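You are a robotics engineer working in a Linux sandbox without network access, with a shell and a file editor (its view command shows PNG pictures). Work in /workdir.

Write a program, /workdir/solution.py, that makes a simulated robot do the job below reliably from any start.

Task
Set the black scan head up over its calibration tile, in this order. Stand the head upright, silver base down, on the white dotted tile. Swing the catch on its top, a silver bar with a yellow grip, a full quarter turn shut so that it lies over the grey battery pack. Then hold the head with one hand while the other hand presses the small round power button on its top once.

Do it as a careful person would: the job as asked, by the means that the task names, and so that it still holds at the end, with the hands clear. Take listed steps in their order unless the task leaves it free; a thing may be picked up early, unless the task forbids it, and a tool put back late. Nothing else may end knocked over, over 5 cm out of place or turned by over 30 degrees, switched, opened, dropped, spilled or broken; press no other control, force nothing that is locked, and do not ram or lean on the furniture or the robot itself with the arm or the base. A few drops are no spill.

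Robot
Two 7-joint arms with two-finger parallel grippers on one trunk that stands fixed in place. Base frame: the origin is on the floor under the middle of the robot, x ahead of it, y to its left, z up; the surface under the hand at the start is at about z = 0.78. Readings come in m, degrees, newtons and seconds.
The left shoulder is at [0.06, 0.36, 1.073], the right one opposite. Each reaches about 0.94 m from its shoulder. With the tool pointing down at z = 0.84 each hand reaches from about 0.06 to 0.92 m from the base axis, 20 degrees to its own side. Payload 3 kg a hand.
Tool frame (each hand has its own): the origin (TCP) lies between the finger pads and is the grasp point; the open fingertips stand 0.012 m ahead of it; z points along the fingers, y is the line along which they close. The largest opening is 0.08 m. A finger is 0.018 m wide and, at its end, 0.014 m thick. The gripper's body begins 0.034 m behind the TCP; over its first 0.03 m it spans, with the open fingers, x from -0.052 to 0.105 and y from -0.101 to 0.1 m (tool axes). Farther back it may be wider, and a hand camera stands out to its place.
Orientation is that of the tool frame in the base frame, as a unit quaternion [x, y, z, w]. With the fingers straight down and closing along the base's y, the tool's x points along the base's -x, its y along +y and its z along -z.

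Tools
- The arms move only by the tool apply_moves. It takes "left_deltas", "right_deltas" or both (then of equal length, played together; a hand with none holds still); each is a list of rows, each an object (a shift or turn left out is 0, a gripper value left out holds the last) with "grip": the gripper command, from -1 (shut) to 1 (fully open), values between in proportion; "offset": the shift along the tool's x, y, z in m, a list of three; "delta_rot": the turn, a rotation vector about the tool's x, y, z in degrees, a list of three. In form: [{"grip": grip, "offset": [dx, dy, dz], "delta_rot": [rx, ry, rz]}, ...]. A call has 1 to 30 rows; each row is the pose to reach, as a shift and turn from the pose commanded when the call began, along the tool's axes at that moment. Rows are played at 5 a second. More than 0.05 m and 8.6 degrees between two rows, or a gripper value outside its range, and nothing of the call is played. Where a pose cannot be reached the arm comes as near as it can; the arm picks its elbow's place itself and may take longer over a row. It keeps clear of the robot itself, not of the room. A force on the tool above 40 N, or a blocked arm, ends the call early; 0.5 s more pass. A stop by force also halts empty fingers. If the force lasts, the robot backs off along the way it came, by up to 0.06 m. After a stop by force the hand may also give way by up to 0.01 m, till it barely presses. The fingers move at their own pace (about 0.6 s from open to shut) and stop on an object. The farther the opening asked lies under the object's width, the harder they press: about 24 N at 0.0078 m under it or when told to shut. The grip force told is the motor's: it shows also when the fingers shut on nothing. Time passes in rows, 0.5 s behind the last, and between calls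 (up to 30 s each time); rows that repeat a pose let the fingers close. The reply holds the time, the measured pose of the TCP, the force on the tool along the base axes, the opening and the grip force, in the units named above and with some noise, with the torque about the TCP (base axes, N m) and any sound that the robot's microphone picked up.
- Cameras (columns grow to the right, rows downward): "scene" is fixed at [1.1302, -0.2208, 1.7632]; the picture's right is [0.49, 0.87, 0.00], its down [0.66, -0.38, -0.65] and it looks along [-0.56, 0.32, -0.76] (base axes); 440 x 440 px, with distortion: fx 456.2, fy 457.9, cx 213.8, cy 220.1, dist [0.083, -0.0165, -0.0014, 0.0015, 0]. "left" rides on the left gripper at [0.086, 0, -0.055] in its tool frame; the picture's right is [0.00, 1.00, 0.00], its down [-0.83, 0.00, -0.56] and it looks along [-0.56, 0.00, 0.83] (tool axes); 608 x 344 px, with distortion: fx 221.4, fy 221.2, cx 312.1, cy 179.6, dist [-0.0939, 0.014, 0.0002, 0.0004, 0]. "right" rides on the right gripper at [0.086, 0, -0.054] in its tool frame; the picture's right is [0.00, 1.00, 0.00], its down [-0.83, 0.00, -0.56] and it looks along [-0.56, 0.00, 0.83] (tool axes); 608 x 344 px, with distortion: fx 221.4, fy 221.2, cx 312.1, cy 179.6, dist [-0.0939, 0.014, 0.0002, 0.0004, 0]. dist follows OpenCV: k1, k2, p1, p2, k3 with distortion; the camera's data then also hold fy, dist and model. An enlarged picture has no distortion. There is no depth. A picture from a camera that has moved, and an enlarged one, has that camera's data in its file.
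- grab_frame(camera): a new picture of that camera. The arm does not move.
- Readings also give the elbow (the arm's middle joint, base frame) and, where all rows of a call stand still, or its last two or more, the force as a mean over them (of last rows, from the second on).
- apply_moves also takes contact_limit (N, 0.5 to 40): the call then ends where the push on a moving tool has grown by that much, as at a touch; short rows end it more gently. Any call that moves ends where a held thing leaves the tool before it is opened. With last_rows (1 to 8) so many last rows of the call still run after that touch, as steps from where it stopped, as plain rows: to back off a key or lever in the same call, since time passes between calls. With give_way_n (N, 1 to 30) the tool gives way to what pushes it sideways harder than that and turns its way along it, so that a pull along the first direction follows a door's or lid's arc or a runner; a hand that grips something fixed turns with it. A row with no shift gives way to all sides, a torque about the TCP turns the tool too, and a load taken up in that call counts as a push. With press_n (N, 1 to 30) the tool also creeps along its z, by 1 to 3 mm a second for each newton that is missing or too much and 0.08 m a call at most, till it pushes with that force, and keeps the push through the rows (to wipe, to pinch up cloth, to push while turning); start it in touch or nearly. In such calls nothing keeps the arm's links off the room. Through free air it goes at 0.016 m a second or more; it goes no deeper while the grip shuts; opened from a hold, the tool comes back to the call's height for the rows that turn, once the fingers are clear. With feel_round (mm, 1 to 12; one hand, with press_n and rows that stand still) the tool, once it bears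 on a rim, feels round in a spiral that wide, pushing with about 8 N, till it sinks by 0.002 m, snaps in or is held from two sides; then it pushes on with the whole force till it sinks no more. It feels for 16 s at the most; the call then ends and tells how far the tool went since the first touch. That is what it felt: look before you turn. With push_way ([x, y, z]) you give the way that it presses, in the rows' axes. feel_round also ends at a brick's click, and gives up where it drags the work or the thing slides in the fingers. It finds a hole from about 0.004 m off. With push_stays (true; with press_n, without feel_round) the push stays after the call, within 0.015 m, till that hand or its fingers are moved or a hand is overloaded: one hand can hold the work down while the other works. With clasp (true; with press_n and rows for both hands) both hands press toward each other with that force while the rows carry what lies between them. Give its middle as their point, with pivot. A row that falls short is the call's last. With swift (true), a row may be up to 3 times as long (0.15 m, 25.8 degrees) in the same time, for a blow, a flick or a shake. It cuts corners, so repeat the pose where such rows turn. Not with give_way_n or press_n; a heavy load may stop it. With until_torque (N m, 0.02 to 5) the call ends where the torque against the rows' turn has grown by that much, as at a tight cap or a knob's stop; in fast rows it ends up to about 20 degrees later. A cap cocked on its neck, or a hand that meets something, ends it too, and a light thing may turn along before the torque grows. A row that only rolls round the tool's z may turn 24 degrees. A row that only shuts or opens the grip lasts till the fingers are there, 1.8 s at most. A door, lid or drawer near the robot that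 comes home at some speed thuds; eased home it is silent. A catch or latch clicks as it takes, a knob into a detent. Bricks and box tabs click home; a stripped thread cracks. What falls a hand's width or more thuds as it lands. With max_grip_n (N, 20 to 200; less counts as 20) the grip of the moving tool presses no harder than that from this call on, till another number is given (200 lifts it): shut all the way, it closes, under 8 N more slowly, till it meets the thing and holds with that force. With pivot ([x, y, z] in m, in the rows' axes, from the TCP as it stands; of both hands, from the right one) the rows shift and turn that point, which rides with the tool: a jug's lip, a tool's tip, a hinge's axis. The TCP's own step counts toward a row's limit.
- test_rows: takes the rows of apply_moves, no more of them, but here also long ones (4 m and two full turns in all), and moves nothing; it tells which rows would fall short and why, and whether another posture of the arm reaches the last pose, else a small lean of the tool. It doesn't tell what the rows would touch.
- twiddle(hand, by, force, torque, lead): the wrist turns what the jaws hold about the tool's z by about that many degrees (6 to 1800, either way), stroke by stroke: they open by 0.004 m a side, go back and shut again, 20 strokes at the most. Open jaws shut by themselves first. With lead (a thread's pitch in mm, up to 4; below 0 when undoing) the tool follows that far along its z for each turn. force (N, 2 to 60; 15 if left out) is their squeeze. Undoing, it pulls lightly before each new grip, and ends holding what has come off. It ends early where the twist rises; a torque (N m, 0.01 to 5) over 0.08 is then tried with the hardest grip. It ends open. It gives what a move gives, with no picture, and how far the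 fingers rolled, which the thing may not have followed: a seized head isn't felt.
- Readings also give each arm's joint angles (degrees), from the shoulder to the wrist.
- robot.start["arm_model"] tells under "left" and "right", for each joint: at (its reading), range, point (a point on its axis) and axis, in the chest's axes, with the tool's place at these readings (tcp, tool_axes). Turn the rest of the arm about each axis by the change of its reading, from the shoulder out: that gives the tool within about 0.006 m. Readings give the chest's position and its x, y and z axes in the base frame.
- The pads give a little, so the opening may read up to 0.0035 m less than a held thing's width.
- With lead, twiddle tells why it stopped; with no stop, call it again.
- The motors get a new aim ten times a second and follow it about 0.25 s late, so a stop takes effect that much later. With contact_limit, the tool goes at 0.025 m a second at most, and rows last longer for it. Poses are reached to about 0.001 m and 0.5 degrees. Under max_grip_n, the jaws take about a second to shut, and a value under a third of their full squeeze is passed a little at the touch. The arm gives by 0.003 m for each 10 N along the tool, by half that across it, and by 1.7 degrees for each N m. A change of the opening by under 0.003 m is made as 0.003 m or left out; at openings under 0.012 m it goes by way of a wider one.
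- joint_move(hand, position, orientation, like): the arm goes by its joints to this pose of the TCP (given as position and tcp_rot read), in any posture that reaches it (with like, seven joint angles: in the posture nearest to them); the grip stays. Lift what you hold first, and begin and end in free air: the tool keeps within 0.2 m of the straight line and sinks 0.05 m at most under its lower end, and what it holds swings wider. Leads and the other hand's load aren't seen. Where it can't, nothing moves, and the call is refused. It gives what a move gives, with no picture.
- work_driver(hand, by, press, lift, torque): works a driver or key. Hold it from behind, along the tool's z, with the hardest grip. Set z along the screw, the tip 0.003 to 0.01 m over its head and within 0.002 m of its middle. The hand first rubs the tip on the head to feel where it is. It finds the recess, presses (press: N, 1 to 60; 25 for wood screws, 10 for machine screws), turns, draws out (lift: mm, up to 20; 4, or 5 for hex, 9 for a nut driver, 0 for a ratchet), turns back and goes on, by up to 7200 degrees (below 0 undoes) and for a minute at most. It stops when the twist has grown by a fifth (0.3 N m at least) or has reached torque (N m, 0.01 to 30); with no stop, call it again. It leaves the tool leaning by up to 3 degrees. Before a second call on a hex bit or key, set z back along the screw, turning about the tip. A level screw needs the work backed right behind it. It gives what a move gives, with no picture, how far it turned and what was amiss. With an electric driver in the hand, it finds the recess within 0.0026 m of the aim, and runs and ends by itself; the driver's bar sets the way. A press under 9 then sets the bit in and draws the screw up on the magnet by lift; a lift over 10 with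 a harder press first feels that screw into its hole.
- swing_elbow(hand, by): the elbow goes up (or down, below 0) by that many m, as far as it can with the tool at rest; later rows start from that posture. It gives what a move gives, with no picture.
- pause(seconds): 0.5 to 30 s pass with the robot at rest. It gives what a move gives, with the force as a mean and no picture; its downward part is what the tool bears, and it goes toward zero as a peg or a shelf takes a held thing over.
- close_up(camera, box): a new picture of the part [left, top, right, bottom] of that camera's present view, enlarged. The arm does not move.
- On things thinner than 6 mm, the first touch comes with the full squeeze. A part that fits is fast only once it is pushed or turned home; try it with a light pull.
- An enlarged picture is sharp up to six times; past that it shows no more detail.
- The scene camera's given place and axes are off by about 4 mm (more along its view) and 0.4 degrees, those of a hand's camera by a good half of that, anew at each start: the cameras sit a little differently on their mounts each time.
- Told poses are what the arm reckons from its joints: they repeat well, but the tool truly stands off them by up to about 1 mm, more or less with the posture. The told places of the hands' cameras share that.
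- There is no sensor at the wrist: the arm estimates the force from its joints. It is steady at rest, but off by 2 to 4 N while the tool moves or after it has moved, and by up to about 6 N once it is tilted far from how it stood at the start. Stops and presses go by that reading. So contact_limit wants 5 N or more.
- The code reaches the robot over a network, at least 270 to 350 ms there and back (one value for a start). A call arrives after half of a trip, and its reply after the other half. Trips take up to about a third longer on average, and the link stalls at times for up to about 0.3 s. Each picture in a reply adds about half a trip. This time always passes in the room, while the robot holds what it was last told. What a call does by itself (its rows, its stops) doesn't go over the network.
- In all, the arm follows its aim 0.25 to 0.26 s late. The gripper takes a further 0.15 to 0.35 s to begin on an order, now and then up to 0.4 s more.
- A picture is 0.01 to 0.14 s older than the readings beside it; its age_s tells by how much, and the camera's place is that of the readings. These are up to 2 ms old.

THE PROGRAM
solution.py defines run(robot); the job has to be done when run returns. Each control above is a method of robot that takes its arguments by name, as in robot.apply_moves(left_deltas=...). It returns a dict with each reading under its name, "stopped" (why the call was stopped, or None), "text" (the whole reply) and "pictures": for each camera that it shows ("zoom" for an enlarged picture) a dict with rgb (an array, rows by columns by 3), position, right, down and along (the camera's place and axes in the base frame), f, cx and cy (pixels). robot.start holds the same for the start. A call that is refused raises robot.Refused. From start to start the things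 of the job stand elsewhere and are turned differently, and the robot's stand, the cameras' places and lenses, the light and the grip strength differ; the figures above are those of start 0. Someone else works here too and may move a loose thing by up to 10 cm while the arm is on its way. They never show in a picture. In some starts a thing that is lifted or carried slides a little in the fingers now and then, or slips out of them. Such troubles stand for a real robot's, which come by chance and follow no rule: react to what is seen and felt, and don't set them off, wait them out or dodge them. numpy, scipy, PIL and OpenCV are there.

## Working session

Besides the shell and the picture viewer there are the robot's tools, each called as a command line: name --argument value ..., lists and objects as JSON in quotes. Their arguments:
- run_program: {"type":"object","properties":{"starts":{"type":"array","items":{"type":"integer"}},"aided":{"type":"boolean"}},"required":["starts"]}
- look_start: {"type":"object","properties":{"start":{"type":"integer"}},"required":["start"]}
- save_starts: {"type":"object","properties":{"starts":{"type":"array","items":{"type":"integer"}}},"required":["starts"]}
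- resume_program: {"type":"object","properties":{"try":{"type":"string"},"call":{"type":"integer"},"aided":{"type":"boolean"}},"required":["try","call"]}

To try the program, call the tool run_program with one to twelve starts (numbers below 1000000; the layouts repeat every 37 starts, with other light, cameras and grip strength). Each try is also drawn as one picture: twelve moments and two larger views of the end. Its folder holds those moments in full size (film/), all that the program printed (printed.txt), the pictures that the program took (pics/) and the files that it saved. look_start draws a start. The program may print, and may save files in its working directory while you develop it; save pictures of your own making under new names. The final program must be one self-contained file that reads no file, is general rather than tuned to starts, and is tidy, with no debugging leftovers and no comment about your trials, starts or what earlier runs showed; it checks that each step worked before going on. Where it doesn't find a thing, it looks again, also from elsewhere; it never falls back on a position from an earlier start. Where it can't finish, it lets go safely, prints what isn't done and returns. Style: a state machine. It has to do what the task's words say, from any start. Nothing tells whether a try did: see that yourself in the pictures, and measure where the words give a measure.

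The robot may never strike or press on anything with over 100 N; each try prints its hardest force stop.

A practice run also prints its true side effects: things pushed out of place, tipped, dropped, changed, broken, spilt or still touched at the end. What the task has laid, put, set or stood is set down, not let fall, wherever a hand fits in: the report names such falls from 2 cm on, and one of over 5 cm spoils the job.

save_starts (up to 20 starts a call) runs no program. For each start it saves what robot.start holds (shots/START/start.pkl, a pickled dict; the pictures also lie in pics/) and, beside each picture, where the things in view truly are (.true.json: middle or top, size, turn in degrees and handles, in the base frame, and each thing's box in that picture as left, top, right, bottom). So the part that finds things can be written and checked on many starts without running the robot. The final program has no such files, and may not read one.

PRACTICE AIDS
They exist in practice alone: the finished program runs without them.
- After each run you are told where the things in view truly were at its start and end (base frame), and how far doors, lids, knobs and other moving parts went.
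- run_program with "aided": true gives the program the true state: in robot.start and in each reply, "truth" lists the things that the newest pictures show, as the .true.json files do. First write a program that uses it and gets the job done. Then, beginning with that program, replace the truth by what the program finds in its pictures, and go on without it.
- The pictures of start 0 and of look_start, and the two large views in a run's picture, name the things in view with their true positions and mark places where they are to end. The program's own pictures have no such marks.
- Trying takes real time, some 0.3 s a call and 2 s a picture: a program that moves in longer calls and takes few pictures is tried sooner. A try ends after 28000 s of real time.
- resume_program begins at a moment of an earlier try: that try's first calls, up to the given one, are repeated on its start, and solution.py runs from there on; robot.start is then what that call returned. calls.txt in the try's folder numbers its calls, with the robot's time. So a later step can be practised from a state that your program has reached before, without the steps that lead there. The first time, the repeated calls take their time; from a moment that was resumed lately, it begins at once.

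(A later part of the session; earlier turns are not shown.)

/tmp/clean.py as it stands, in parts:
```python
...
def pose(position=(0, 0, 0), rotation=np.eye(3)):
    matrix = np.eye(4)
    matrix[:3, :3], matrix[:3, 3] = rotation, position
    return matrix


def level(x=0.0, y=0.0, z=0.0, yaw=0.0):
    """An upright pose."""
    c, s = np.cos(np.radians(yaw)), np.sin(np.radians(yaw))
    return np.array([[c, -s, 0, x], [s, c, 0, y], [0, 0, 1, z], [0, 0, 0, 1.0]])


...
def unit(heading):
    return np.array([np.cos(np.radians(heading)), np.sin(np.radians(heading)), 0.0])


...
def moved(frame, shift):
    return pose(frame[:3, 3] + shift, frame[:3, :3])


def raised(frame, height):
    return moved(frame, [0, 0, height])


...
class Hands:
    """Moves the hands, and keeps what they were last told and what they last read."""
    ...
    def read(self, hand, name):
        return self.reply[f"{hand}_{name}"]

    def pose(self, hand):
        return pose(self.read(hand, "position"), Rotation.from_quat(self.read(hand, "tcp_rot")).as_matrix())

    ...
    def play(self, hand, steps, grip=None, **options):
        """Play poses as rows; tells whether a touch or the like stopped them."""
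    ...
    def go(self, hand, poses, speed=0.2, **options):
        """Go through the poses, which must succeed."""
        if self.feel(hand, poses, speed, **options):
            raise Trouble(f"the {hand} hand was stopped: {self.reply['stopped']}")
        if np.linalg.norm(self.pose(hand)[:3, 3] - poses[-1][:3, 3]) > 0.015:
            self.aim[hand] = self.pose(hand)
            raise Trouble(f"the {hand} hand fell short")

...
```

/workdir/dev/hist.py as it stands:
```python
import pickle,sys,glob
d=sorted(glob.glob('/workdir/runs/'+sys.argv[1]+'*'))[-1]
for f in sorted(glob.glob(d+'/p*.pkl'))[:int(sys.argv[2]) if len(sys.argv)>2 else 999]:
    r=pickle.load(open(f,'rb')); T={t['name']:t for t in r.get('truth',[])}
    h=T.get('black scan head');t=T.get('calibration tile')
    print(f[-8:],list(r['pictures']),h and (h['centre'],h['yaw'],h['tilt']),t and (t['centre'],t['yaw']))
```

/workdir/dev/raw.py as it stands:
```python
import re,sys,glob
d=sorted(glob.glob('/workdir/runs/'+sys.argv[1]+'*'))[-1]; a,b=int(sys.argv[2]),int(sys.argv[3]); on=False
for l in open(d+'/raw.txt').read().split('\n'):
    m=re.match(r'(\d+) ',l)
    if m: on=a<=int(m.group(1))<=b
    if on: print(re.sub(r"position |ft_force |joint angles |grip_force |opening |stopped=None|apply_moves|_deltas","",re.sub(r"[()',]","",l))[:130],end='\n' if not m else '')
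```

```bash
cd /workdir; for s in 52 72 47; do echo == $s; cut -c1-130 runs/025_start$s/log.txt | sed -n '4,26p'; python3 dev/hist.py 025_start$s | uniq -f2 | head -14; done; python3 dev/raw.py 025_start52 28 42 | cut -c1-150;  python3 dev/raw.py 025_start72 14 40 | cut -c1-170;  python3 dev/raw.py 025_start47 20 34 | cut -c1-230
```

```text
== 52
3   head left ('d0.61', '1,1,0 -0.2', 'tilt 0', 90.0, True) (0, 90.0)
3 carry_head ('right', 1.0) t=0 real 9
8   head right ('d0.32', '2,0,0 0.0', 'tilt 0', 90.0, True) (0, 90.0)
10   head right ('d0.26', '3,-0,0 0.0', 'tilt 0', 82.0, True) (0, 90.0)
15   held True [  9.7   0.2 129.1] tilt 2.2 ('5,-1,4 0.1', 2) 28.5
17   held True [9.800e+00 1.000e-01 1.297e+02] tilt 0.6 ('3,-0,2 -0.1', 1) 27.5
23   head right ('d0.32', '2,0,0 -0.1', 'tilt 0', 90.0, True) (0, 90.0)
24 drag_tile ('left', 1.0) t=42 real 50
30   tile left ('d0.33', '0,1,0 -0.0')
32   TROUBLE the fingers did not meet the tile
32 recover  t=57 real 63
37 survey  t=68 real 73
41   tile left ('d0.51', '0,-0,0 0.2')
42   tile right ('d0.98', '-3,1,0 0.4')
42 drag_tile ('left', 1.0) t=68 real 82
48   tile left ('d0.34', '0,-0,0 0.3')
56   tile left ('d0.33', '-0,0,0 -0.4')
57 carry_head ('left', 1.0) t=104 real 117
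62   head left ('d0.32', '1,0,0 -0.3', 'tilt 0', 90.0, True) (0, 90.0)
64   head left ('d0.26', '1,0,0 -0.3', 'tilt 0', 84.0, True) (0, 90.0)
69   held True [ 10.    0.5 129.8] tilt 1.7 ('4,-0,3 -0.2', 2) 28.3
71   tile left None
75   tile right None
p001.pkl ['zoom'] ([0.737, -0.121, 0.868], 115.0, 0) ([0.807, 0.059, 0.788], 82.0)
p015.pkl ['right'] ([0.737, -0.118, 0.897], 115.0, 2) ([0.807, 0.059, 0.788], 82.0)
p017.pkl ['right'] ([0.618, -0.122, 0.896], 85.0, 1) ([0.807, 0.059, 0.788], 82.0)
p023.pkl ['right'] ([0.618, -0.122, 0.868], 85.0, 0) ([0.807, 0.059, 0.788], 82.0)
p038.pkl ['left'] ([0.618, -0.122, 0.868], 85.0, 0) ([0.877, -0.004, 0.788], 87.0)
p055.pkl ['left'] ([0.618, -0.122, 0.868], 85.0, 0) ([0.703, 0.034, 0.788], 78.0)
p069.pkl ['left'] ([0.619, -0.121, 0.895], 85.0, 2) ([0.703, 0.034, 0.788], 78.0)
p071.pkl ['left'] ([0.618, -0.122, 0.895], 85.0, 0) ([0.703, 0.034, 0.788], 78.0)
p080.pkl ['left'] ([0.703, 0.037, 0.895], 81.0, 1) ([0.703, 0.034, 0.788], 78.0)
p086.pkl ['left'] ([0.703, 0.036, 0.884], 80.0, 0) ([0.703, 0.034, 0.788], 78.0)
p098.pkl ['left'] ([0.704, 0.036, 0.884], 78.0, 0) ([0.703, 0.034, 0.788], 78.0)
p129.pkl ['left'] ([0.878, -0.002, 0.884], 78.0, 0) ([0.878, -0.004, 0.788], 78.0)
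== 72
3   head left ('d0.58', '1,-0,0 0.5', 'tilt 0', 90.0, True) (0, 90.0)
3 carry_head ('right', 1.0) t=0 real 7
8   head right ('d0.33', '1,0,0 0.2', 'tilt 0', 90.0, True) (0, 90.0)
10   head right ('d0.27', '1,-0,0 0.3', 'tilt 0', 90.0, True) (0, 90.0)
15   held True [ 10.1   0.3 132.1] tilt 5.8 ('10,-1,8 0.1', 6) 19.7
17   tile right ('d0.33', '0,2,0 0.1')
18   TROUBLE the tile has been moved
18 recover  t=28 real 30
26 survey  t=46 real 50
30   tile left ('d0.87', '-0,-0,-0 0.4')
31   tile right ('d0.51', '-0,3,0 0.2')
32   head left ('d0.85', '2,-1,0 0.0', 'tilt 0', 90.0, None) (0, 90.0)
32 carry_head ('right', 1.0) t=46 real 57
37   head right ('d0.33', '1,-0,0 -0.2', 'tilt 0', 90.0, True) (0, 90.0)
39   head right ('d0.27', '2,-1,0 -0.1', 'tilt 0', 88.0, True) (0, 90.0)
44   held True [ 11.8  -0.2 134.5] tilt 8.4 ('13,-1,12 -0.2', 9) 19.9
46   tile right ('d0.33', '0,2,0 0.2')
47   held True [ 11.8   0.2 136.3] tilt 3.2 ('6,-3,5 0.4', 3) 19.9
49   held True [ 13.1  -0.  146.6] tilt 3.2 ('-9,7,6 -1.3', 6) 19.8
55   head right None (29, 90.0)
55   TROUBLE the head is not to be seen where it should be
55 recover  t=85 real 98
57 survey  t=91 real 104
p001.pkl ['zoom'] ([0.464, -0.069, 0.868], -55.0, 0) ([0.646, -0.014, 0.788], -98.0)
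p015.pkl ['right'] ([0.466, -0.073, 0.893], -55.0, 6) ([0.646, -0.014, 0.788], -98.0)
p017.pkl ['right'] ([0.464, -0.069, 0.896], -55.0, 1) ([0.646, -0.014, 0.788], -98.0)
p027.pkl ['left'] ([0.465, -0.072, 0.868], -55.0, 0) ([0.646, -0.014, 0.788], -98.0)
p044.pkl ['right'] ([0.469, -0.078, 0.89], -55.0, 9) ([0.646, -0.014, 0.788], -98.0)
p046.pkl ['right'] ([0.469, -0.075, 0.893], -56.0, 3) ([0.646, -0.014, 0.788], -98.0)
p049.pkl ['right'] ([0.65, -0.022, 0.889], -81.0, 6) ([0.646, -0.014, 0.788], -98.0)
p055.pkl ['right'] ([0.62, -0.095, 0.936], -59.0, 29) ([0.646, -0.014, 0.788], -98.0)
p058.pkl ['left'] ([0.591, -0.104, 1.066], -50.0, 25) ([0.646, -0.014, 0.788], -98.0)
p059.pkl ['right'] ([0.6, -0.096, 1.067], -52.0, 19) ([0.646, -0.014, 0.788], -98.0)
p060.pkl ['scene'] ([0.584, -0.095, 1.066], -55.0, 24) ([0.646, -0.014, 0.788], -98.0)
p061.pkl ['zoom'] ([0.587, -0.093, 1.066], -57.0, 22) ([0.646, -0.014, 0.788], -98.0)
p062.pkl ['zoom'] ([0.593, -0.099, 1.066], -56.0, 22) ([0.646, -0.014, 0.788], -98.0)
p063.pkl ['zoom'] ([0.593, -0.093, 1.067], -58.0, 19) ([0.646, -0.014, 0.788], -98.0)
== 47
3   head left ('d0.67', '-0,-2,0 0.4', 'tilt 0', 84.0, True) (0, 90.0)
3 carry_head ('left', 1.0) t=0 real 5
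8   head left ('d0.32', '0,-1,0 0.1', 'tilt 0', 90.0, True) (0, 90.0)
10   head left ('d0.26', '1,-1,0 0.2', 'tilt 0', 90.0, True) (0, 90.0)
15   held True [9.600e+00 1.000e-01 1.285e+02] tilt 1.9 ('4,-0,5 0.3', 2) 24.5
17   tile left None
19   tile right None
21   tile scene ('d1.24', '1,-5,0 -0.1')
22   held True [  9.6  -0.  128.5] tilt 0.2 ('1,0,3 -0.0', 0) 24.5
24   TROUBLE injected drop
24 recover  t=32 real 40
30 survey  t=46 real 51
34   tile left ('d0.47', '1,1,0 -0.3')
36   tile right None
40   head left None (93, 89.4)
42   head right None (93, 89.4)
46   head scene None (93, 89.4)
52   tile left ('d0.66', '-0,2,0 -0.3')
53   tile right ('d0.81', '-1,1,0 -0.4')
54   head left None (93, 89.4)
56   head right None (93, 89.4)
60   head scene None (93, 89.4)
66   tile left ('d0.58', '0,1,0 -0.3')
p001.pkl ['zoom'] ([0.604, -0.008, 0.868], 62.0, 0) ([0.682, 0.199, 0.788], -56.0)
p015.pkl ['left'] ([0.605, -0.007, 0.895], 62.0, 2) ([0.682, 0.199, 0.788], -56.0)
p017.pkl ['left'] ([0.616, 0.023, 0.894], 65.0, 0) ([0.682, 0.199, 0.788], -56.0)
p031.pkl ['left'] ([0.595, -0.018, 0.859], -114.0, 93) ([0.682, 0.199, 0.788], -56.0)
28  {left: 5}     [[0.7785 0.0521 1.0159] [-0.9 -0.2 -0.7] 0.0519 0.0 [22.3 34.4 4.1 84.8 -32.3 40.8 -120.6]]
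31  {left: 8}     [[0.8085 0.0598 0.842] [-0.2 -1.2 -0.5] 0.0519 0.1 [22.7 54.2 0.3 76.5 -37.4 29.3 -114.3]]
32  {left: 10 contact_limit: 7}     [[0.8088 0.0604 0.8061] [-1.9 -0.5 2.6] 0.0517 0.0 [23.1 58.5 -0.8 74.3 -38.3 27.0 -112.6]]
33 joint_move {hand: right}     [[0.3609 -0.4692 1.3723] [0.7 -2.9 1.5] 0.0801 0.0 [-10.9 -33.9 -5.1 105.6 -3.0 108.3 4.1]]
34  {left: 2}     [[0.8093 0.0599 0.8054] [0.3 -1.2 2.6] 0.0799 0.1 [23.0 58.6 -0.8 74.4 -38.3 26.5 -112.4]]
35  {left: 5}     [[0.7508 0.0459 0.8383] [-1.0 -0.7 -0.8] 0.0799 0.0 [28.8 46.6 -4.6 90.7 -40.3 23.7 -105.9]]
36  {left: 12}     [[0.7498 0.0465 1.0156] [0.2 -1.1 -0.2] 0.0799 0.0 [24.4 30.1 2.8 91.7 -33.0 38.6 -117.7]]
37  {left: 5}     [[0.6585 0.0882 1.1594] [0.7 -2.1 -0.6] 0.0799 0.1 [22.2 5.1 6.0 106.8 -27.2 47.7 -124.0]]
14  {right: 3}     [[0.4678 -0.0769 0.9374] [0.6 0.0 -18.7] 0.0739 19.7 [-6.6 7.2 33.7 133.4 33.9 50.7 57.7]]
16  {right: 3}     [[0.4687 -0.0767 0.9408] [-0.5 0.0 -16.6] 0.0739 20.2 [-8.1 8.6 33.4 131.9 38.2 54.9 53.7]]
18  {right: 1}     [[0.4686 -0.0766 0.9407] [-0.2 -0.2 -16.9] 0.0739 19.6 [-8.1 8.6 33.4 131.9 38.1 54.9 53.7]]
19 joint_move {hand: left}     [[0.3607 0.4698 1.3731] [-0.1 0.2 1.3] 0.08 0.1 [-10.9 -33.9 -5.0 105.4 -3.3 108.5 3.9]]
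20  {right: 10 contact_limit: 10} stopped=stopped in row 10 right hand: the force on the tool changed by as much as was asked; the    [[0.4688 -0.0774 0.914] [1.2 -0.1 -1
21  {right: 1}     [[0.4693 -0.0779 0.9137] [0.6 -1.6 -5.8] 0.0739 20.3 [-11.4 13.0 36.8 132.3 36.8 50.9 52.8]]
22  {right: 2}     [[0.4694 -0.0781 0.9137] [1.0 0.7 2.8] 0.08 0.2 [-11.3 12.9 36.8 132.3 36.9 50.9 52.7]]
23  {right: 1 contact_limit: 7} stopped=stopped in row 1 right hand: the force on the tool changed by as much as was asked; the co    [[0.4736 -0.0905 0.9124] [1.2 0.2 1.
24  {right: 2 contact_limit: 7}     [[0.4904 -0.1144 0.972] [-0.4 0.4 1.1] 0.08 0.0 [-14.5 6.2 34.1 129.1 35.3 62.1 52.9]]
25  {right: 3}     [[0.4906 -0.1148 1.0143] [1.4 0.4 0.7] 0.08 0.0 [-14.9 1.7 33.6 127.1 35.9 68.0 54.6]]
26  {right: 4}     [[0.4894 -0.1142 1.1593] [0.8 -0.4 1.1] 0.08 0.0 [-15.3 -7.4 30.4 114.9 36.6 87.3 62.1]]
33 joint_move {hand: left}     [[0.4203 0.3599 1.2932] [0.5 0.5 0.0] 0.08 0.1 [1.6 -35.2 -3.1 120.2 3.5 91.8 -59.7]]
34 joint_move {hand: right}     [[0.5045 -0.1298 1.1601] [0.8 0.9 0.8] 0.08 0.2 [-37.4 -9.9 50.3 113.3 35.2 87.2 60.1]]
36  {right: 4}     [[0.5039 -0.1295 1.0138] [0.8 0.1 2.3] 0.08 0.1 [-34.3 1.4 52.8 127.1 30.6 64.7 57.3]]
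38  {right: 3}     [[0.4835 -0.1002 0.9525] [1.0 0.0 3.5] 0.08 0.0 [-29.9 8.3 53.8 132.3 28.9 52.5 59.4]]
40  {right: 1}     [[0.4831 -0.0993 0.948] [0.1 0.2 3.9] 0.08 0.1 [-29.6 8.9 53.7 132.6 28.6 51.7 59.5]]
23  {left: 11}     [[0.6591 0.1389 0.9359] [-1.4 -2.3 -16.4] 0.0742 24.7 [0.1 26.5 14.7 105.6 31.8 54.1 68.5]]
24  {left: 2}     [[0.6588 0.1387 0.9375] [-1.4 -2.8 2.4] 0.0799 0.0 [0.1 26.3 14.8 105.8 31.9 53.8 68.3]]
25 joint_move {hand: right}     [[0.36 -0.4695 1.3729] [0.8 2.2 0.7] 0.0799 0.0 [-10.9 -34.2 -5.3 105.7 -2.9 108.2 3.9]]
26  {left: 2}     [[0.659 0.1387 0.9366] [-1.5 -1.5 1.9] 0.0799 0.0 [0.1 26.4 14.7 105.7 31.9 53.9 68.3]]
27  {left: 1 contact_limit: 7}     [[0.6743 0.1658 0.9362] [-1.3 -4.3 2.2] 0.0799 0.1 [-1.6 27.9 13.6 103.0 31.0 56.3 66.8]]
28  {left: 2 contact_limit: 7}     [[0.6821 0.1943 0.9961] [-3.4 -3.8 0.5] 0.0799 0.1 [-3.6 23.8 12.4 99.9 29.8 64.2 68.2]]
29  {left: 2}     [[0.682 0.1941 1.0146] [-1.9 -2.8 -0.6] 0.0799 0.0 [-3.6 22.5 12.3 99.0 29.5 66.1 69.2]]
30  {left: 4}     [[0.6591 0.2013 1.1602] [-0.4 -3.3 0.1] 0.0799 0.0 [-4.8 12.7 11.7 92.0 29.1 81.5 76.0]]
```

```bash
cd /workdir; python3 dev/raw.py 025_start72 41 56 | cut -c1-270; cat > dev/ex21.py <<'E'

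def run(robot):
    H=Hands(robot); h='right'
    def look(tag):
        r=robot.grab_frame(camera='right'); t={t['name']:t for t in r['truth']}; b=t['black scan head']; T=H.pose(h); u=unit(b['yaw'])
        d=T[:3,3]-b['centre']; tq=np.array(H.read(h,'wrist_torque'))
        print(tag,'t%.1f'%H.reply['clock'],'dx %.1f dz %.1f'%(d@u*1e3+2.5,d[2]*1e3+88),'tilt',b['tilt'],H.read(h,'ft_force')[2],'tq %.2f'%(tq@unit(b['yaw']+90)),H.read(h,'grip_force'))
    look('grip'); H.go(h,[raised(H.aim[h],.035)],.05); look('lift')
    for i in range(3): H.play(h,[H.aim[h]]*10); look('wait')
    a=H.aim[h]; b=moved(level(*a[:3,3],-25)@pose(-a[:3,3])@a,[.1,.03,0])
    for i in range(3):
        H.go(h,[b],.08); look('there'); H.go(h,[a],.08); look('back')
E
cat /tmp/clean.py dev/ex21.py > solution.py
```

```text
41  {right: 2 contact_limit: 8}     [[0.4703 -0.0802 0.9093] [1.0 -0.4 2.3] 0.08 0.1 [-27.5 15.6 54.6 134.8 24.9 43.3 62.5]]
42  {right: 2}     [[0.4701 -0.0804 0.9094] [1.1 -0.8 2.9] 0.0739 19.6 [-27.5 15.5 54.6 134.8 24.8 43.5 62.5]]
43  {right: 3}     [[0.4698 -0.081 0.9368] [1.0 0.0 -14.3] 0.0739 19.9 [-29.4 10.4 56.4 134.1 28.2 48.1 61.6]]
45  {right: 3}     [[0.4728 -0.0817 0.9419] [0.6 1.0 -15.4] 0.0739 19.9 [-31.8 13.2 56.4 132.2 33.4 52.8 56.8]]
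48  {right: 13}     [[0.6505 -0.0278 0.9437] [-1.0 -1.1 -12.3] 0.0739 19.8 [-14.7 35.9 42.5 104.9 25.7 41.4 81.7]]
50  {right: 2}     [[0.6507 -0.0286 0.9523] [-0.7 0.9 -17.1] 0.0739 19.8 [-13.0 35.5 40.6 101.9 22.7 47.0 85.1]]
51  {right: 13 contact_limit: 10} stopped=stopped in row 5 right hand: the force on the tool changed by as much as was asked; the     [[0.651 -0.0296 0.9466] [0.4 0.1 -12.8] 0.0739 19.4 [-12.9 36.0 40.4 102.0 22.9 46.5 84.4]]
52  {right: 1}     [[0.6513 -0.0294 0.9467] [-0.2 -1.2 -8.1] 0.0739 20.0 [-12.8 36.1 40.3 101.8 22.9 46.7 84.5]]
53  {right: 2}     [[0.651 -0.0299 0.948] [-1.9 -2.1 -0.4] 0.08 0.0 [-13.1 36.0 40.5 102.1 23.2 46.4 84.0]]
54  {right: 7}     [[0.6598 -0.0808 1.0247] [0.8 1.5 -17.8] 0.0798 0.1 [-14.4 23.9 37.6 102.9 18.4 52.9 89.4]]
56 joint_move {hand: left}     [[0.3612 0.47 1.373] [0.8 0.6 -0.2] 0.08 0.1 [-10.5 -34.1 -5.4 105.6 -3.1 108.1 4.4]]
```

resume_program --try "025_start72" --call 13 --aided true

```text
start 72: the program ran to its end; ended at 53 s after 21 calls; force stops 0; side effects: scan head is still touched; picture: runs/026_start72/film.png
truly, at the start (base frame, m): black scan head middle [0.464, -0.069, 0.868], turned -55.0 degrees; calibration tile middle [0.646, -0.014, 0.788], turned -98.0 degrees; pack catch lever middle [0.455, -0.077, 0.964], turned to 90.0 degrees (shut 0.0, open 90.0); scan head power button middle [0.507, -0.097, 0.923], slid to -0.0 (shut 0.0, open 0.002); battery pack middle [0.442, -0.037, 0.939], turned -55.0 degrees
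truly, at the end (base frame, m): black scan head middle [0.468, -0.077, 0.895], turned -55.0 degrees; calibration tile middle [0.646, -0.014, 0.788], turned -98.0 degrees; pack catch lever middle [0.449, -0.07, 0.989], turned to 90.0 degrees (shut 0.0, open 90.0); scan head power button middle [0.506, -0.096, 0.957], slid to -0.0 (shut 0.0, open 0.002); battery pack middle [0.439, -0.035, 0.957], turned -55.0 degrees; wire brush middle [0.541, -0.336, 0.8], turned 139.0 degrees; marker pen middle [0.636, -0.283, 0.789], turned 147.0 degrees; large no-go gauge pin middle [0.758, -0.381, 0.817], turned 155.0 degrees; large go gauge pin middle [0.795, -0.343, 0.817], turned 135.0 degrees; medium go gauge pin middle [0.72, -0.418, 0.817], turned 175.0 degrees
truly, parts that move: pack catch lever turns from 0 (shut) to 90 (open) degrees: 90 at the start, 90 to 90 on the way, 90 at the end; scan head power button slides from 0 (shut) to 2 (open) mm: -0 at the start, -0 to -0 on the way, -0 at the end
grip t22.3 dx 11.1 dz 129.9 tilt 0 1.4 tq -0.20 19.7
lift t24.5 dx 6.3 dz 132.1 tilt 6 -16.2 tq -0.27 19.7
wait t28.0 dx 6.4 dz 132.4 tilt 6 -15.8 tq -0.29 20.0
wait t31.6 dx 6.4 dz 132.4 tilt 6 -15.8 tq -0.27 20.0
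wait t35.0 dx 6.4 dz 132.4 tilt 6 -15.9 tq -0.27 20.1
there t37.9 dx 5.7 dz 135.6 tilt 8 -15.3 tq -0.15 19.9
back t41.0 dx 4.8 dz 135.4 tilt 8 -16.4 tq -0.18 19.6
there t43.8 dx 3.7 dz 137.8 tilt 10 -16.4 tq 0.24 19.5
back t46.6 dx 3.8 dz 138.0 tilt 10 -16.1 tq -0.07 20.0
there t49.5 dx 3.8 dz 137.3 tilt 10 -16.6 tq 0.07 19.8
back t52.4 dx 2.7 dz 138.1 tilt 11 -15.8 tq -0.18 19.9
```

```bash
cd /workdir; for d in runs/02[0-35]_start*; do grep " held " $d/log.txt | python3 -c "
import sys,re
L=[l for l in sys.stdin]
if L:
    o=[]
    for l in L:
        m=re.search(r'\[(.*?)\] tilt (\S+)',l); v=[float(x) for x in m.group(1).split()]; o.append('%.1f/%.0f/%s'%(v[0],v[2],m.group(2)))
    print(L[0].split()[-1],'${d:5}',' '.join(o[:8]))"; done | sort -n; grep -h -o "grip_force', [0-9.]*" runs/0[01]*/raw.txt 2>/dev/null | awk '{print int($2)}' | sort -n | uniq -c | tail -12
```

```text
19.7 025_start72 10.1/132/5.8 11.8/134/8.4 11.8/136/3.2 13.1/147/3.2
21.0 020_start41 10.3/130/4.5 9.4/130/0.5 9.2/135/6.2
22.8 022_start55 10.3/129/1.0 9.8/130/3.9 10.0/131/0.6
22.9 022_start56 10.3/130/4.5 10.7/133/1.7 11.5/137/5.6 11.2/130/4.2 11.1/133/1.3
23.1 023_start56 10.1/129/2.7 7.5/126/3.4 9.8/131/0.9 9.8/134/2.9
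23.9 021_start44 10.2/135/2.9 10.1/136/0.7 11.4/135/5.4 11.3/136/1.0 12.4/136/0.7 10.7/125/2.0 10.7/125/0.7
24.5 023_start47 11.0/128/2.3 10.3/129/1.0 9.7/129/1.5 9.9/129/1.0
24.5 025_start47 9.6/128/1.9 9.6/128/0.2
25.5 022_start47 10.9/129/2.9 11.2/129/1.5 11.2/131/0.8
26.0 022_start49 10.8/129/3.0 10.2/130/1.1 10.9/130/0.1
26.5 022_start39 9.8/126/0.2 8.9/127/1.6 8.6/128/2.9 10.1/129/0.5 10.6/129/0.2
27.6 020_start42 10.5/129/1.5 10.8/130/1.1 9.6/128/0.6 9.3/128/0.2 9.9/128/0.2
28.5 021_start45 11.2/126/0.9 10.4/126/1.5 10.7/126/1.1
28.5 025_start52 9.7/129/2.2 9.8/130/0.6 10.0/130/1.7 10.4/129/0.2 10.1/129/0.8
28.7 020_start40 8.5/127/0.2 10.1/127/0.5 10.0/127/0.4 10.1/127/0.1 9.9/128/0.1
28.9 023_start45 9.1/128/1.1 8.9/129/0.3 10.9/128/1.1 10.0/128/1.5
29.1 021_start40 10.2/128/0.4 10.6/128/0.3 9.2/128/0.1 9.3/128/0.4 9.4/128/0.5
29.2 021_start43 11.6/125/1.2 10.7/125/1.0 10.9/127/2.9
29.6 021_start59 9.3/127/3.2 9.9/127/0.4 9.5/127/0.3
30.2 023_start38 9.8/129/1.3 10.3/128/0.4 9.9/128/0.5
31.2 022_start54 9.6/128/1.4 9.0/129/0.3 9.7/127/0.3
31.6 023_start54 9.5/128/0.8 10.4/129/1.9 10.8/129/0.1 10.6/129/0.3
32.0 021_start53 9.1/125/0.5 9.0/125/0.4 9.1/125/0.2
32.7 021_start50 10.6/130/1.5 10.9/130/0.4 8.9/126/0.2 10.1/126/0.4 9.8/126/0.6
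32.8 021_start57 9.0/128/2.7 9.3/129/1.0 9.2/129/0.9
34.3 023_start71 8.9/128/0.4 9.0/128/0.2 8.9/128/0.1
35.5 022_start51 9.6/130/0.3 10.4/130/2.2 9.5/131/0.1
36.0 022_start90 11.2/128/1.3 11.3/129/0.1 11.8/129/0.9
37.6 023_start48 11.3/127/1.0 10.0/128/0.3 9.7/128/0.6 9.9/128/0.2 9.9/129/0.3
38.2 022_start48 10.7/128/0.4 10.7/127/0.5 10.6/129/2.7
38.2 025_start48 10.6/128/0.9 11.3/129/1.7 11.1/130/0.7 10.2/127/1.4 9.5/130/1.4 9.3/127/0.1 9.6/126/0.3 9.4/128/0.1
40.9 023_start46 10.3/128/0.2 10.1/128/0.1 7.7/125/0.5 8.8/128/0.3
41.0 025_start46 10.6/128/0.5 10.1/128/0.3 10.6/128/0.3 10.9/126/0.3 10.8/125/0.2 11.1/130/0.5 10.2/129/0.5 9.8/129/0.1
41.4 022_start46 11.2/129/0.4 9.7/128/0.5 10.3/128/0.3
42.1 022_start81 9.5/128/0.1 7.5/129/0.9 10.3/128/0.2 10.3/128/0.2 10.9/128/0.2
42.2 025_start81 10.8/127/0.5 8.8/128/0.2 10.5/128/0.3 10.6/128/0.7 10.8/128/0.1 11.3/128/0.5 11.1/128/0.3 9.4/128/0.3
42.3 023_start81 11.0/128/0.5 10.3/128/0.2 9.5/128/0.5 10.3/128/0.2 9.8/128/0.1 9.8/124/0.1 10.1/127/0.3 8.4/129/16.5
    129 0
      1 20
      3 21
      4 22
      1 27
     18 28
     15 29
      5 30Traceback (most recent call last):
  File "<string>", line 7, in <module>
    m=re.search(r'\[(.*?)\] tilt (\S+)',l); v=[float(x) for x in m.group(1).split()]; o.append('%.1f/%.0f/%s'%(v[0],v[2],m.group(2)))
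                                                                 ^^^^^^^
AttributeError: 'NoneType' object has no attribute 'group'
Traceback (most recent call last):
  File "<string>", line 7, in <module>
    m=re.search(r'\[(.*?)\] tilt (\S+)',l); v=[float(x) for x in m.group(1).split()]; o.append('%.1f/%.0f/%s'%(v[0],v[2],m.group(2)))
                                                                 ^^^^^^^
AttributeError: 'NoneType' object has no attribute 'group'
```

```bash
cd /workdir; ls; ls dev src; wc -l src/*; cat dev/build.sh; cat src/a_base.py
```

```text
dev
pics
runs
shots
solution.py
src
start0
dev:
base.py
build.sh
cat.py
ed.py
ex1.py
ex10.py
ex11.py
ex2.py
ex20.py
ex21.py
ex3.py
ex4.py
ex5.py
ex6.py
ex7.py
ex8.py
ex9.py
fault.py
faults.sh
hist.py
l0.png
lib.py
log.py
moves.py
ortho.py
plans.sh
raw.py
s0.png
s1.png
s2.png
sheet.py
sum.py
summ.py
t_bench.py
t_bench2.py
t_close.py
t_coarse.py
t_diag.py
t_fine.py
t_fing.py
t_fk.py
t_heads.py
t_ik.py
t_mn.py
t_over.py
t_plan.py
t_res.py
t_tile.py
v.png
v1.png
v1.py
v2.py
v3.py

src:
a_base.py
b_vision.py
b_z_bench.py
c_arm.py
d_plan.py
e_hands.py
e_z_eyes.py
f_job.py
  139 src/a_base.py
  373 src/b_vision.py
   42 src/b_z_bench.py
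  193 src/c_arm.py
  326 src/d_plan.py
   81 src/e_hands.py
   61 src/e_z_eyes.py
  396 src/f_job.py
 1611 total
cd /workdir; LC_ALL=C; cat $(ls src/*.py | sort) > /tmp/clean.py
if [ "$1" = log ]; then cat /tmp/clean.py dev/log.py > solution.py; else cp /tmp/clean.py solution.py; fi
python3 -c "import ast;ast.parse(open('/workdir/solution.py').read())"; wc -l solution.py
"""Stand the scan head on its tile, shut the pack catch, hold the head and press its power button.

Lengths are in metres and angles in degrees; poses are 4 x 4 matrices in the base frame.

The head's frame lies under the middle of its foot, x toward the button end and z up. The tile's
frame lies under its middle. The last step needs both hands at the tile, so a tile that only one
hand reaches is first drawn closer and at the end slid home again with the head standing on it.
"""
from dataclasses import dataclass, field
from functools import cached_property
from itertools import islice

import cv2
import numpy as np
from scipy import ndimage
from scipy.spatial.distance import cdist
from scipy.spatial.transform import Rotation

MM = 0.001
BENCH_Z = 0.78
TILE_HEIGHT = 16 * MM
TILE_HALF = 50 * MM
BODY_WIDTH = 72 * MM
PIVOT = np.array([4, 0, 0]) * MM
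BUTTON = np.array([51, 19, 144]) * MM
HANDS = ("left", "right")
WORK_AREA = (np.array([0.65, 0.2, BENCH_Z]), 0.78)


class Trouble(Exception):
    """A step did not work; the job goes on from what can be seen."""


def other_than(hand):
    return HANDS[1 - HANDS.index(hand)]


# ---------------------------------------------------------------- poses

def pose(position=(0, 0, 0), rotation=np.eye(3)):
    matrix = np.eye(4)
    matrix[:3, :3], matrix[:3, 3] = rotation, position
    return matrix


def level(x=0.0, y=0.0, z=0.0, yaw=0.0):
    """An upright pose."""
    c, s = np.cos(np.radians(yaw)), np.sin(np.radians(yaw))
    return np.array([[c, -s, 0, x], [s, c, 0, y], [0, 0, 1, z], [0, 0, 0, 1.0]])


def tool(position, heading, pitch, camera_up):
    """A tool pose whose fingers point along `heading`, `pitch` below the level, jaws side by side."""
    z = unit(heading) * np.cos(np.radians(pitch)) - [0, 0, np.sin(np.radians(pitch))]
    y = unit(heading + (-90 if camera_up else 90))
    return pose(position, np.column_stack([np.cross(y, z), y, z]))


def unit(heading):
    return np.array([np.cos(np.radians(heading)), np.sin(np.radians(heading)), 0.0])


def wrap(angle, period=360):
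    return (angle + period / 2) % period - period / 2


def bearing(vector):
    return np.degrees(np.arctan2(vector[1], vector[0]))


def yaw_of(frame):
    return bearing(frame[:3, 0])


def tilt_of(frame):
    return np.degrees(np.arccos(np.clip(frame[2, 2], -1, 1)))


def apart(a, b):
    """The distance between two poses over the bench."""
    return float(np.linalg.norm(a[:2, 3] - b[:2, 3]))


def gaps_to_line(points, start, end):
    """The distances of points on the bench from the line between two poses."""
    offsets, line = points - start[:2, 3], end[:2, 3] - start[:2, 3]
    return np.linalg.norm(offsets - np.clip(offsets @ line / max(line @ line, 1e-9), 0, 1)[..., None] * line, axis=-1)


def gap_to_line(frame, start, end):
    return float(gaps_to_line(frame[:2, 3], start, end))


def moved(frame, shift):
    return pose(frame[:3, 3] + shift, frame[:3, :3])


def raised(frame, height):
    return moved(frame, [0, 0, height])


def at_height(frame, z):
    return raised(frame, z - frame[2, 3])


def placed(frame, points):
    return np.asarray(points) @ frame[:3, :3].T + frame[:3, 3]


def inverse(frame):
    return np.linalg.inv(frame)


def glide(start, end, turn=None):
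    """Upright poses along the straight line from start to end, turning by `turn` on the way."""
    turn = wrap(yaw_of(end) - yaw_of(start)) if turn is None else turn
    count = int(max(apart(start, end) / 0.06, abs(turn) / 20)) + 2
    return [level(*(start[:3, 3] * (1 - s) + end[:3, 3] * s), yaw_of(start) + turn * s)
            for s in np.linspace(0, 1, count)]


def in_steps(start, poses, step, turn_step):
    """The way from start through poses, cut into steps that are no longer than given."""
    steps = []
    for end in poses:
        shift = end[:3, 3] - start[:3, 3]
        turn = Rotation.from_matrix(start[:3, :3].T @ end[:3, :3]).as_rotvec()
        count = max(1, int(np.ceil(max(np.linalg.norm(shift) / step,
                                       np.degrees(np.linalg.norm(turn)) / turn_step))))
        shares = np.arange(1, count + 1)[:, None] / count
        steps += map(pose, start[:3, 3] + shift * shares, start[:3, :3] @ Rotation.from_rotvec(turn * shares).as_matrix())
        start = end
    return steps


def grid(*axes):
    """All combinations of the given coordinates in mm, as points in m."""
    return np.stack(np.meshgrid(*axes, indexing="ij"), -1).reshape(-1, len(axes)) * MM
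```

```bash
cd /workdir; cat src/e_hands.py src/e_z_eyes.py
```

```text
# ---------------------------------------------------------------- moving the hands

class Hands:
    """Moves the hands, and keeps what they were last told and what they last read."""

    def __init__(self, robot):
        self.robot, self.reply = robot, robot.start
        self.aim = {hand: self.pose(hand) for hand in HANDS}
        self.clicks = 0

    def read(self, hand, name):
        return self.reply[f"{hand}_{name}"]

    def pose(self, hand):
        return pose(self.read(hand, "position"), Rotation.from_quat(self.read(hand, "tcp_rot")).as_matrix())

    def holds_body(self, hand):
        return abs(self.read(hand, "opening") - BODY_WIDTH) < 5 * MM and self.read(hand, "grip_force") > 8

    def is_aloft(self, hand):
        return self.pose(hand)[2, 3] > ALOFT_Z - 0.04

    def rows(self, hand, poses):
        changes = [inverse(self.aim[hand]) @ step for step in poses]
        return [{"offset": change[:3, 3].tolist(),
                 "delta_rot": Rotation.from_matrix(change[:3, :3]).as_rotvec(degrees=True).tolist()}
                for change in changes]

    def play(self, hand, steps, grip=None, **options):
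        """Play poses as rows; tells whether a touch or the like stopped them."""
        for first in range(0, len(steps), 30):
            part = steps[first:first + 30]
            rows = [row if grip is None else {**row, "grip": grip} for row in self.rows(hand, part)]
            self.reply = self.robot.apply_moves(**{f"{hand}_deltas": rows}, **options)
            self.clicks += sum(line.startswith("heard") and "click" in line for line in self.reply["text"].splitlines())
            stopped = bool(self.reply["stopped"])
            astray = stopped or "press_n" in options or "out of reach" in self.reply["text"]
            self.aim[hand] = self.pose(hand) if astray else part[-1]
            if stopped:
                return True
        return False

    def feel(self, hand, poses, speed=0.2, **options):
        """Go through the poses; tells whether the hand was stopped on the way."""
        return self.play(hand, in_steps(self.aim[hand], poses, speed / 5, min(8, 70 * speed)), **options)

    def go(self, hand, poses, speed=0.2, **options):
        """Go through the poses, which must succeed."""
        if self.feel(hand, poses, speed, **options):
            raise Trouble(f"the {hand} hand was stopped: {self.reply['stopped']}")
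        if np.linalg.norm(self.pose(hand)[:3, 3] - poses[-1][:3, 3]) > 0.015:
            self.aim[hand] = self.pose(hand)
            raise Trouble(f"the {hand} hand fell short")

    def edge_up(self, hand, frame):
        """Go the last bit to a pose slowly, ready to stop at a touch."""
        if self.feel(hand, [frame], contact_limit=8) and np.linalg.norm(self.aim[hand][:3, 3] - frame[:3, 3]) > 4 * MM:
            raise Trouble(f"the {hand} hand met something on its way")

    def test(self, hand, poses):
        verdict = self.robot.test_rows(**{f"{hand}_deltas": self.rows(hand, poses[:30])})["text"]
        if "every row is in reach" not in verdict:
            raise Trouble(f"the {hand} arm cannot go that way: {verdict}")

    def grip(self, hand, value, **options):
        self.play(hand, [self.aim[hand]] * 2, value, **options)
        return self.read(hand, "opening")

    def swing(self, hand, frame, posture):
        """Go by the joints, which is safe only high above the bench."""
        if not self.is_aloft(hand):
            raise Trouble(f"the {hand} hand is too low to swing")
        try:
            self.reply = self.robot.joint_move(hand=hand, position=frame[:3, 3].tolist(), like=posture.tolist(),
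                                               orientation=Rotation.from_matrix(frame[:3, :3]).as_quat().tolist())
        except self.robot.Refused as refusal:
            raise Trouble(f"the {hand} arm cannot swing there: {refusal}")
        self.aim[hand] = self.pose(hand)
        if self.reply["stopped"]:
            raise Trouble(f"the {hand} arm was stopped: {self.reply['stopped']}")

# ---------------------------------------------------------------- looking

@dataclass
class Sighting:
    """A thing's pose and how far off the camera was; for the head, also its catch and its display."""
    pose: np.ndarray
    distance: float
    angle: float = None
    lit: bool = None


class Eyes:
    """Finds the head and the tile in the cameras' pictures."""

    def __init__(self, robot, hands):
        self.robot = robot
        self.errors = {hand: mount_error(View(robot.start["pictures"][hand]), hands.pose(hand)) for hand in HANDS}

    def view(self, camera, reply=None):
        """A new picture, or the one in a reply."""
        picture = (reply or self.robot.grab_frame(camera=camera))["pictures"][camera]
        return View(picture, self.errors.get(camera, np.zeros(3)) @ View(picture).axes)

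    def closer(self, camera, view, point, radius):
        """A view that is fine enough round the point, or None if that is out of sight."""
        box = view.box(point, radius)
        if box is None:
            return None
        if view.grain(point) < 1.1 * MM:
            return view
        return View(self.robot.close_up(camera=camera, box=box)["pictures"]["zoom"], view.shift)

    def head(self, camera, view, area, expected, angle, heights=(BENCH_Z, BENCH_Z + TILE_HEIGHT)):
        """Look for the head where it is expected, if anywhere, and then in an area (centre, radius)."""
        guesses = [guess for score, guess in guess_heads(view, *area, np.mean(heights))[:3] if score > 0.45]
        for guess in guesses if expected is None else [expected, *guesses]:
            close = self.closer(camera, view, placed(guess, [0, 0, 0.15]), 0.11)
            for _ in range(2 if close else 0):
                guess, share = standing_head(close, guess, angle, heights)
                seen = catch_angle(close, guess, angle) if share > 0.3 else None
                if seen is None:
                    break
                if share > 0.85:
                    return Sighting(guess, close.distance(guess), seen, display_lit(close, guess, seen))
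                angle = seen
        return None

    def tile(self, camera, view, area, expected):
        """Look for the tile in an area, and then where it is expected, if anywhere."""
        guesses = [guess for score, guess in guess_tiles(view, *area, False)[:2] if score > 0.5]
        if expected is not None and all(apart(expected, guess) > 0.02 for guess in guesses):
            guesses.append(expected)
        for guess in guesses:
            close = self.closer(camera, view, placed(guess, [0, 0, TILE_HEIGHT]), 0.1)
            fine = close and guess_tiles(close, guess[:3, 3], 0.025, True)
            if fine:
                tile, share = fit_tile(close, fine[0][1])
                if share > 0.7:
                    return Sighting(tile, close.distance(tile))
        return None
```

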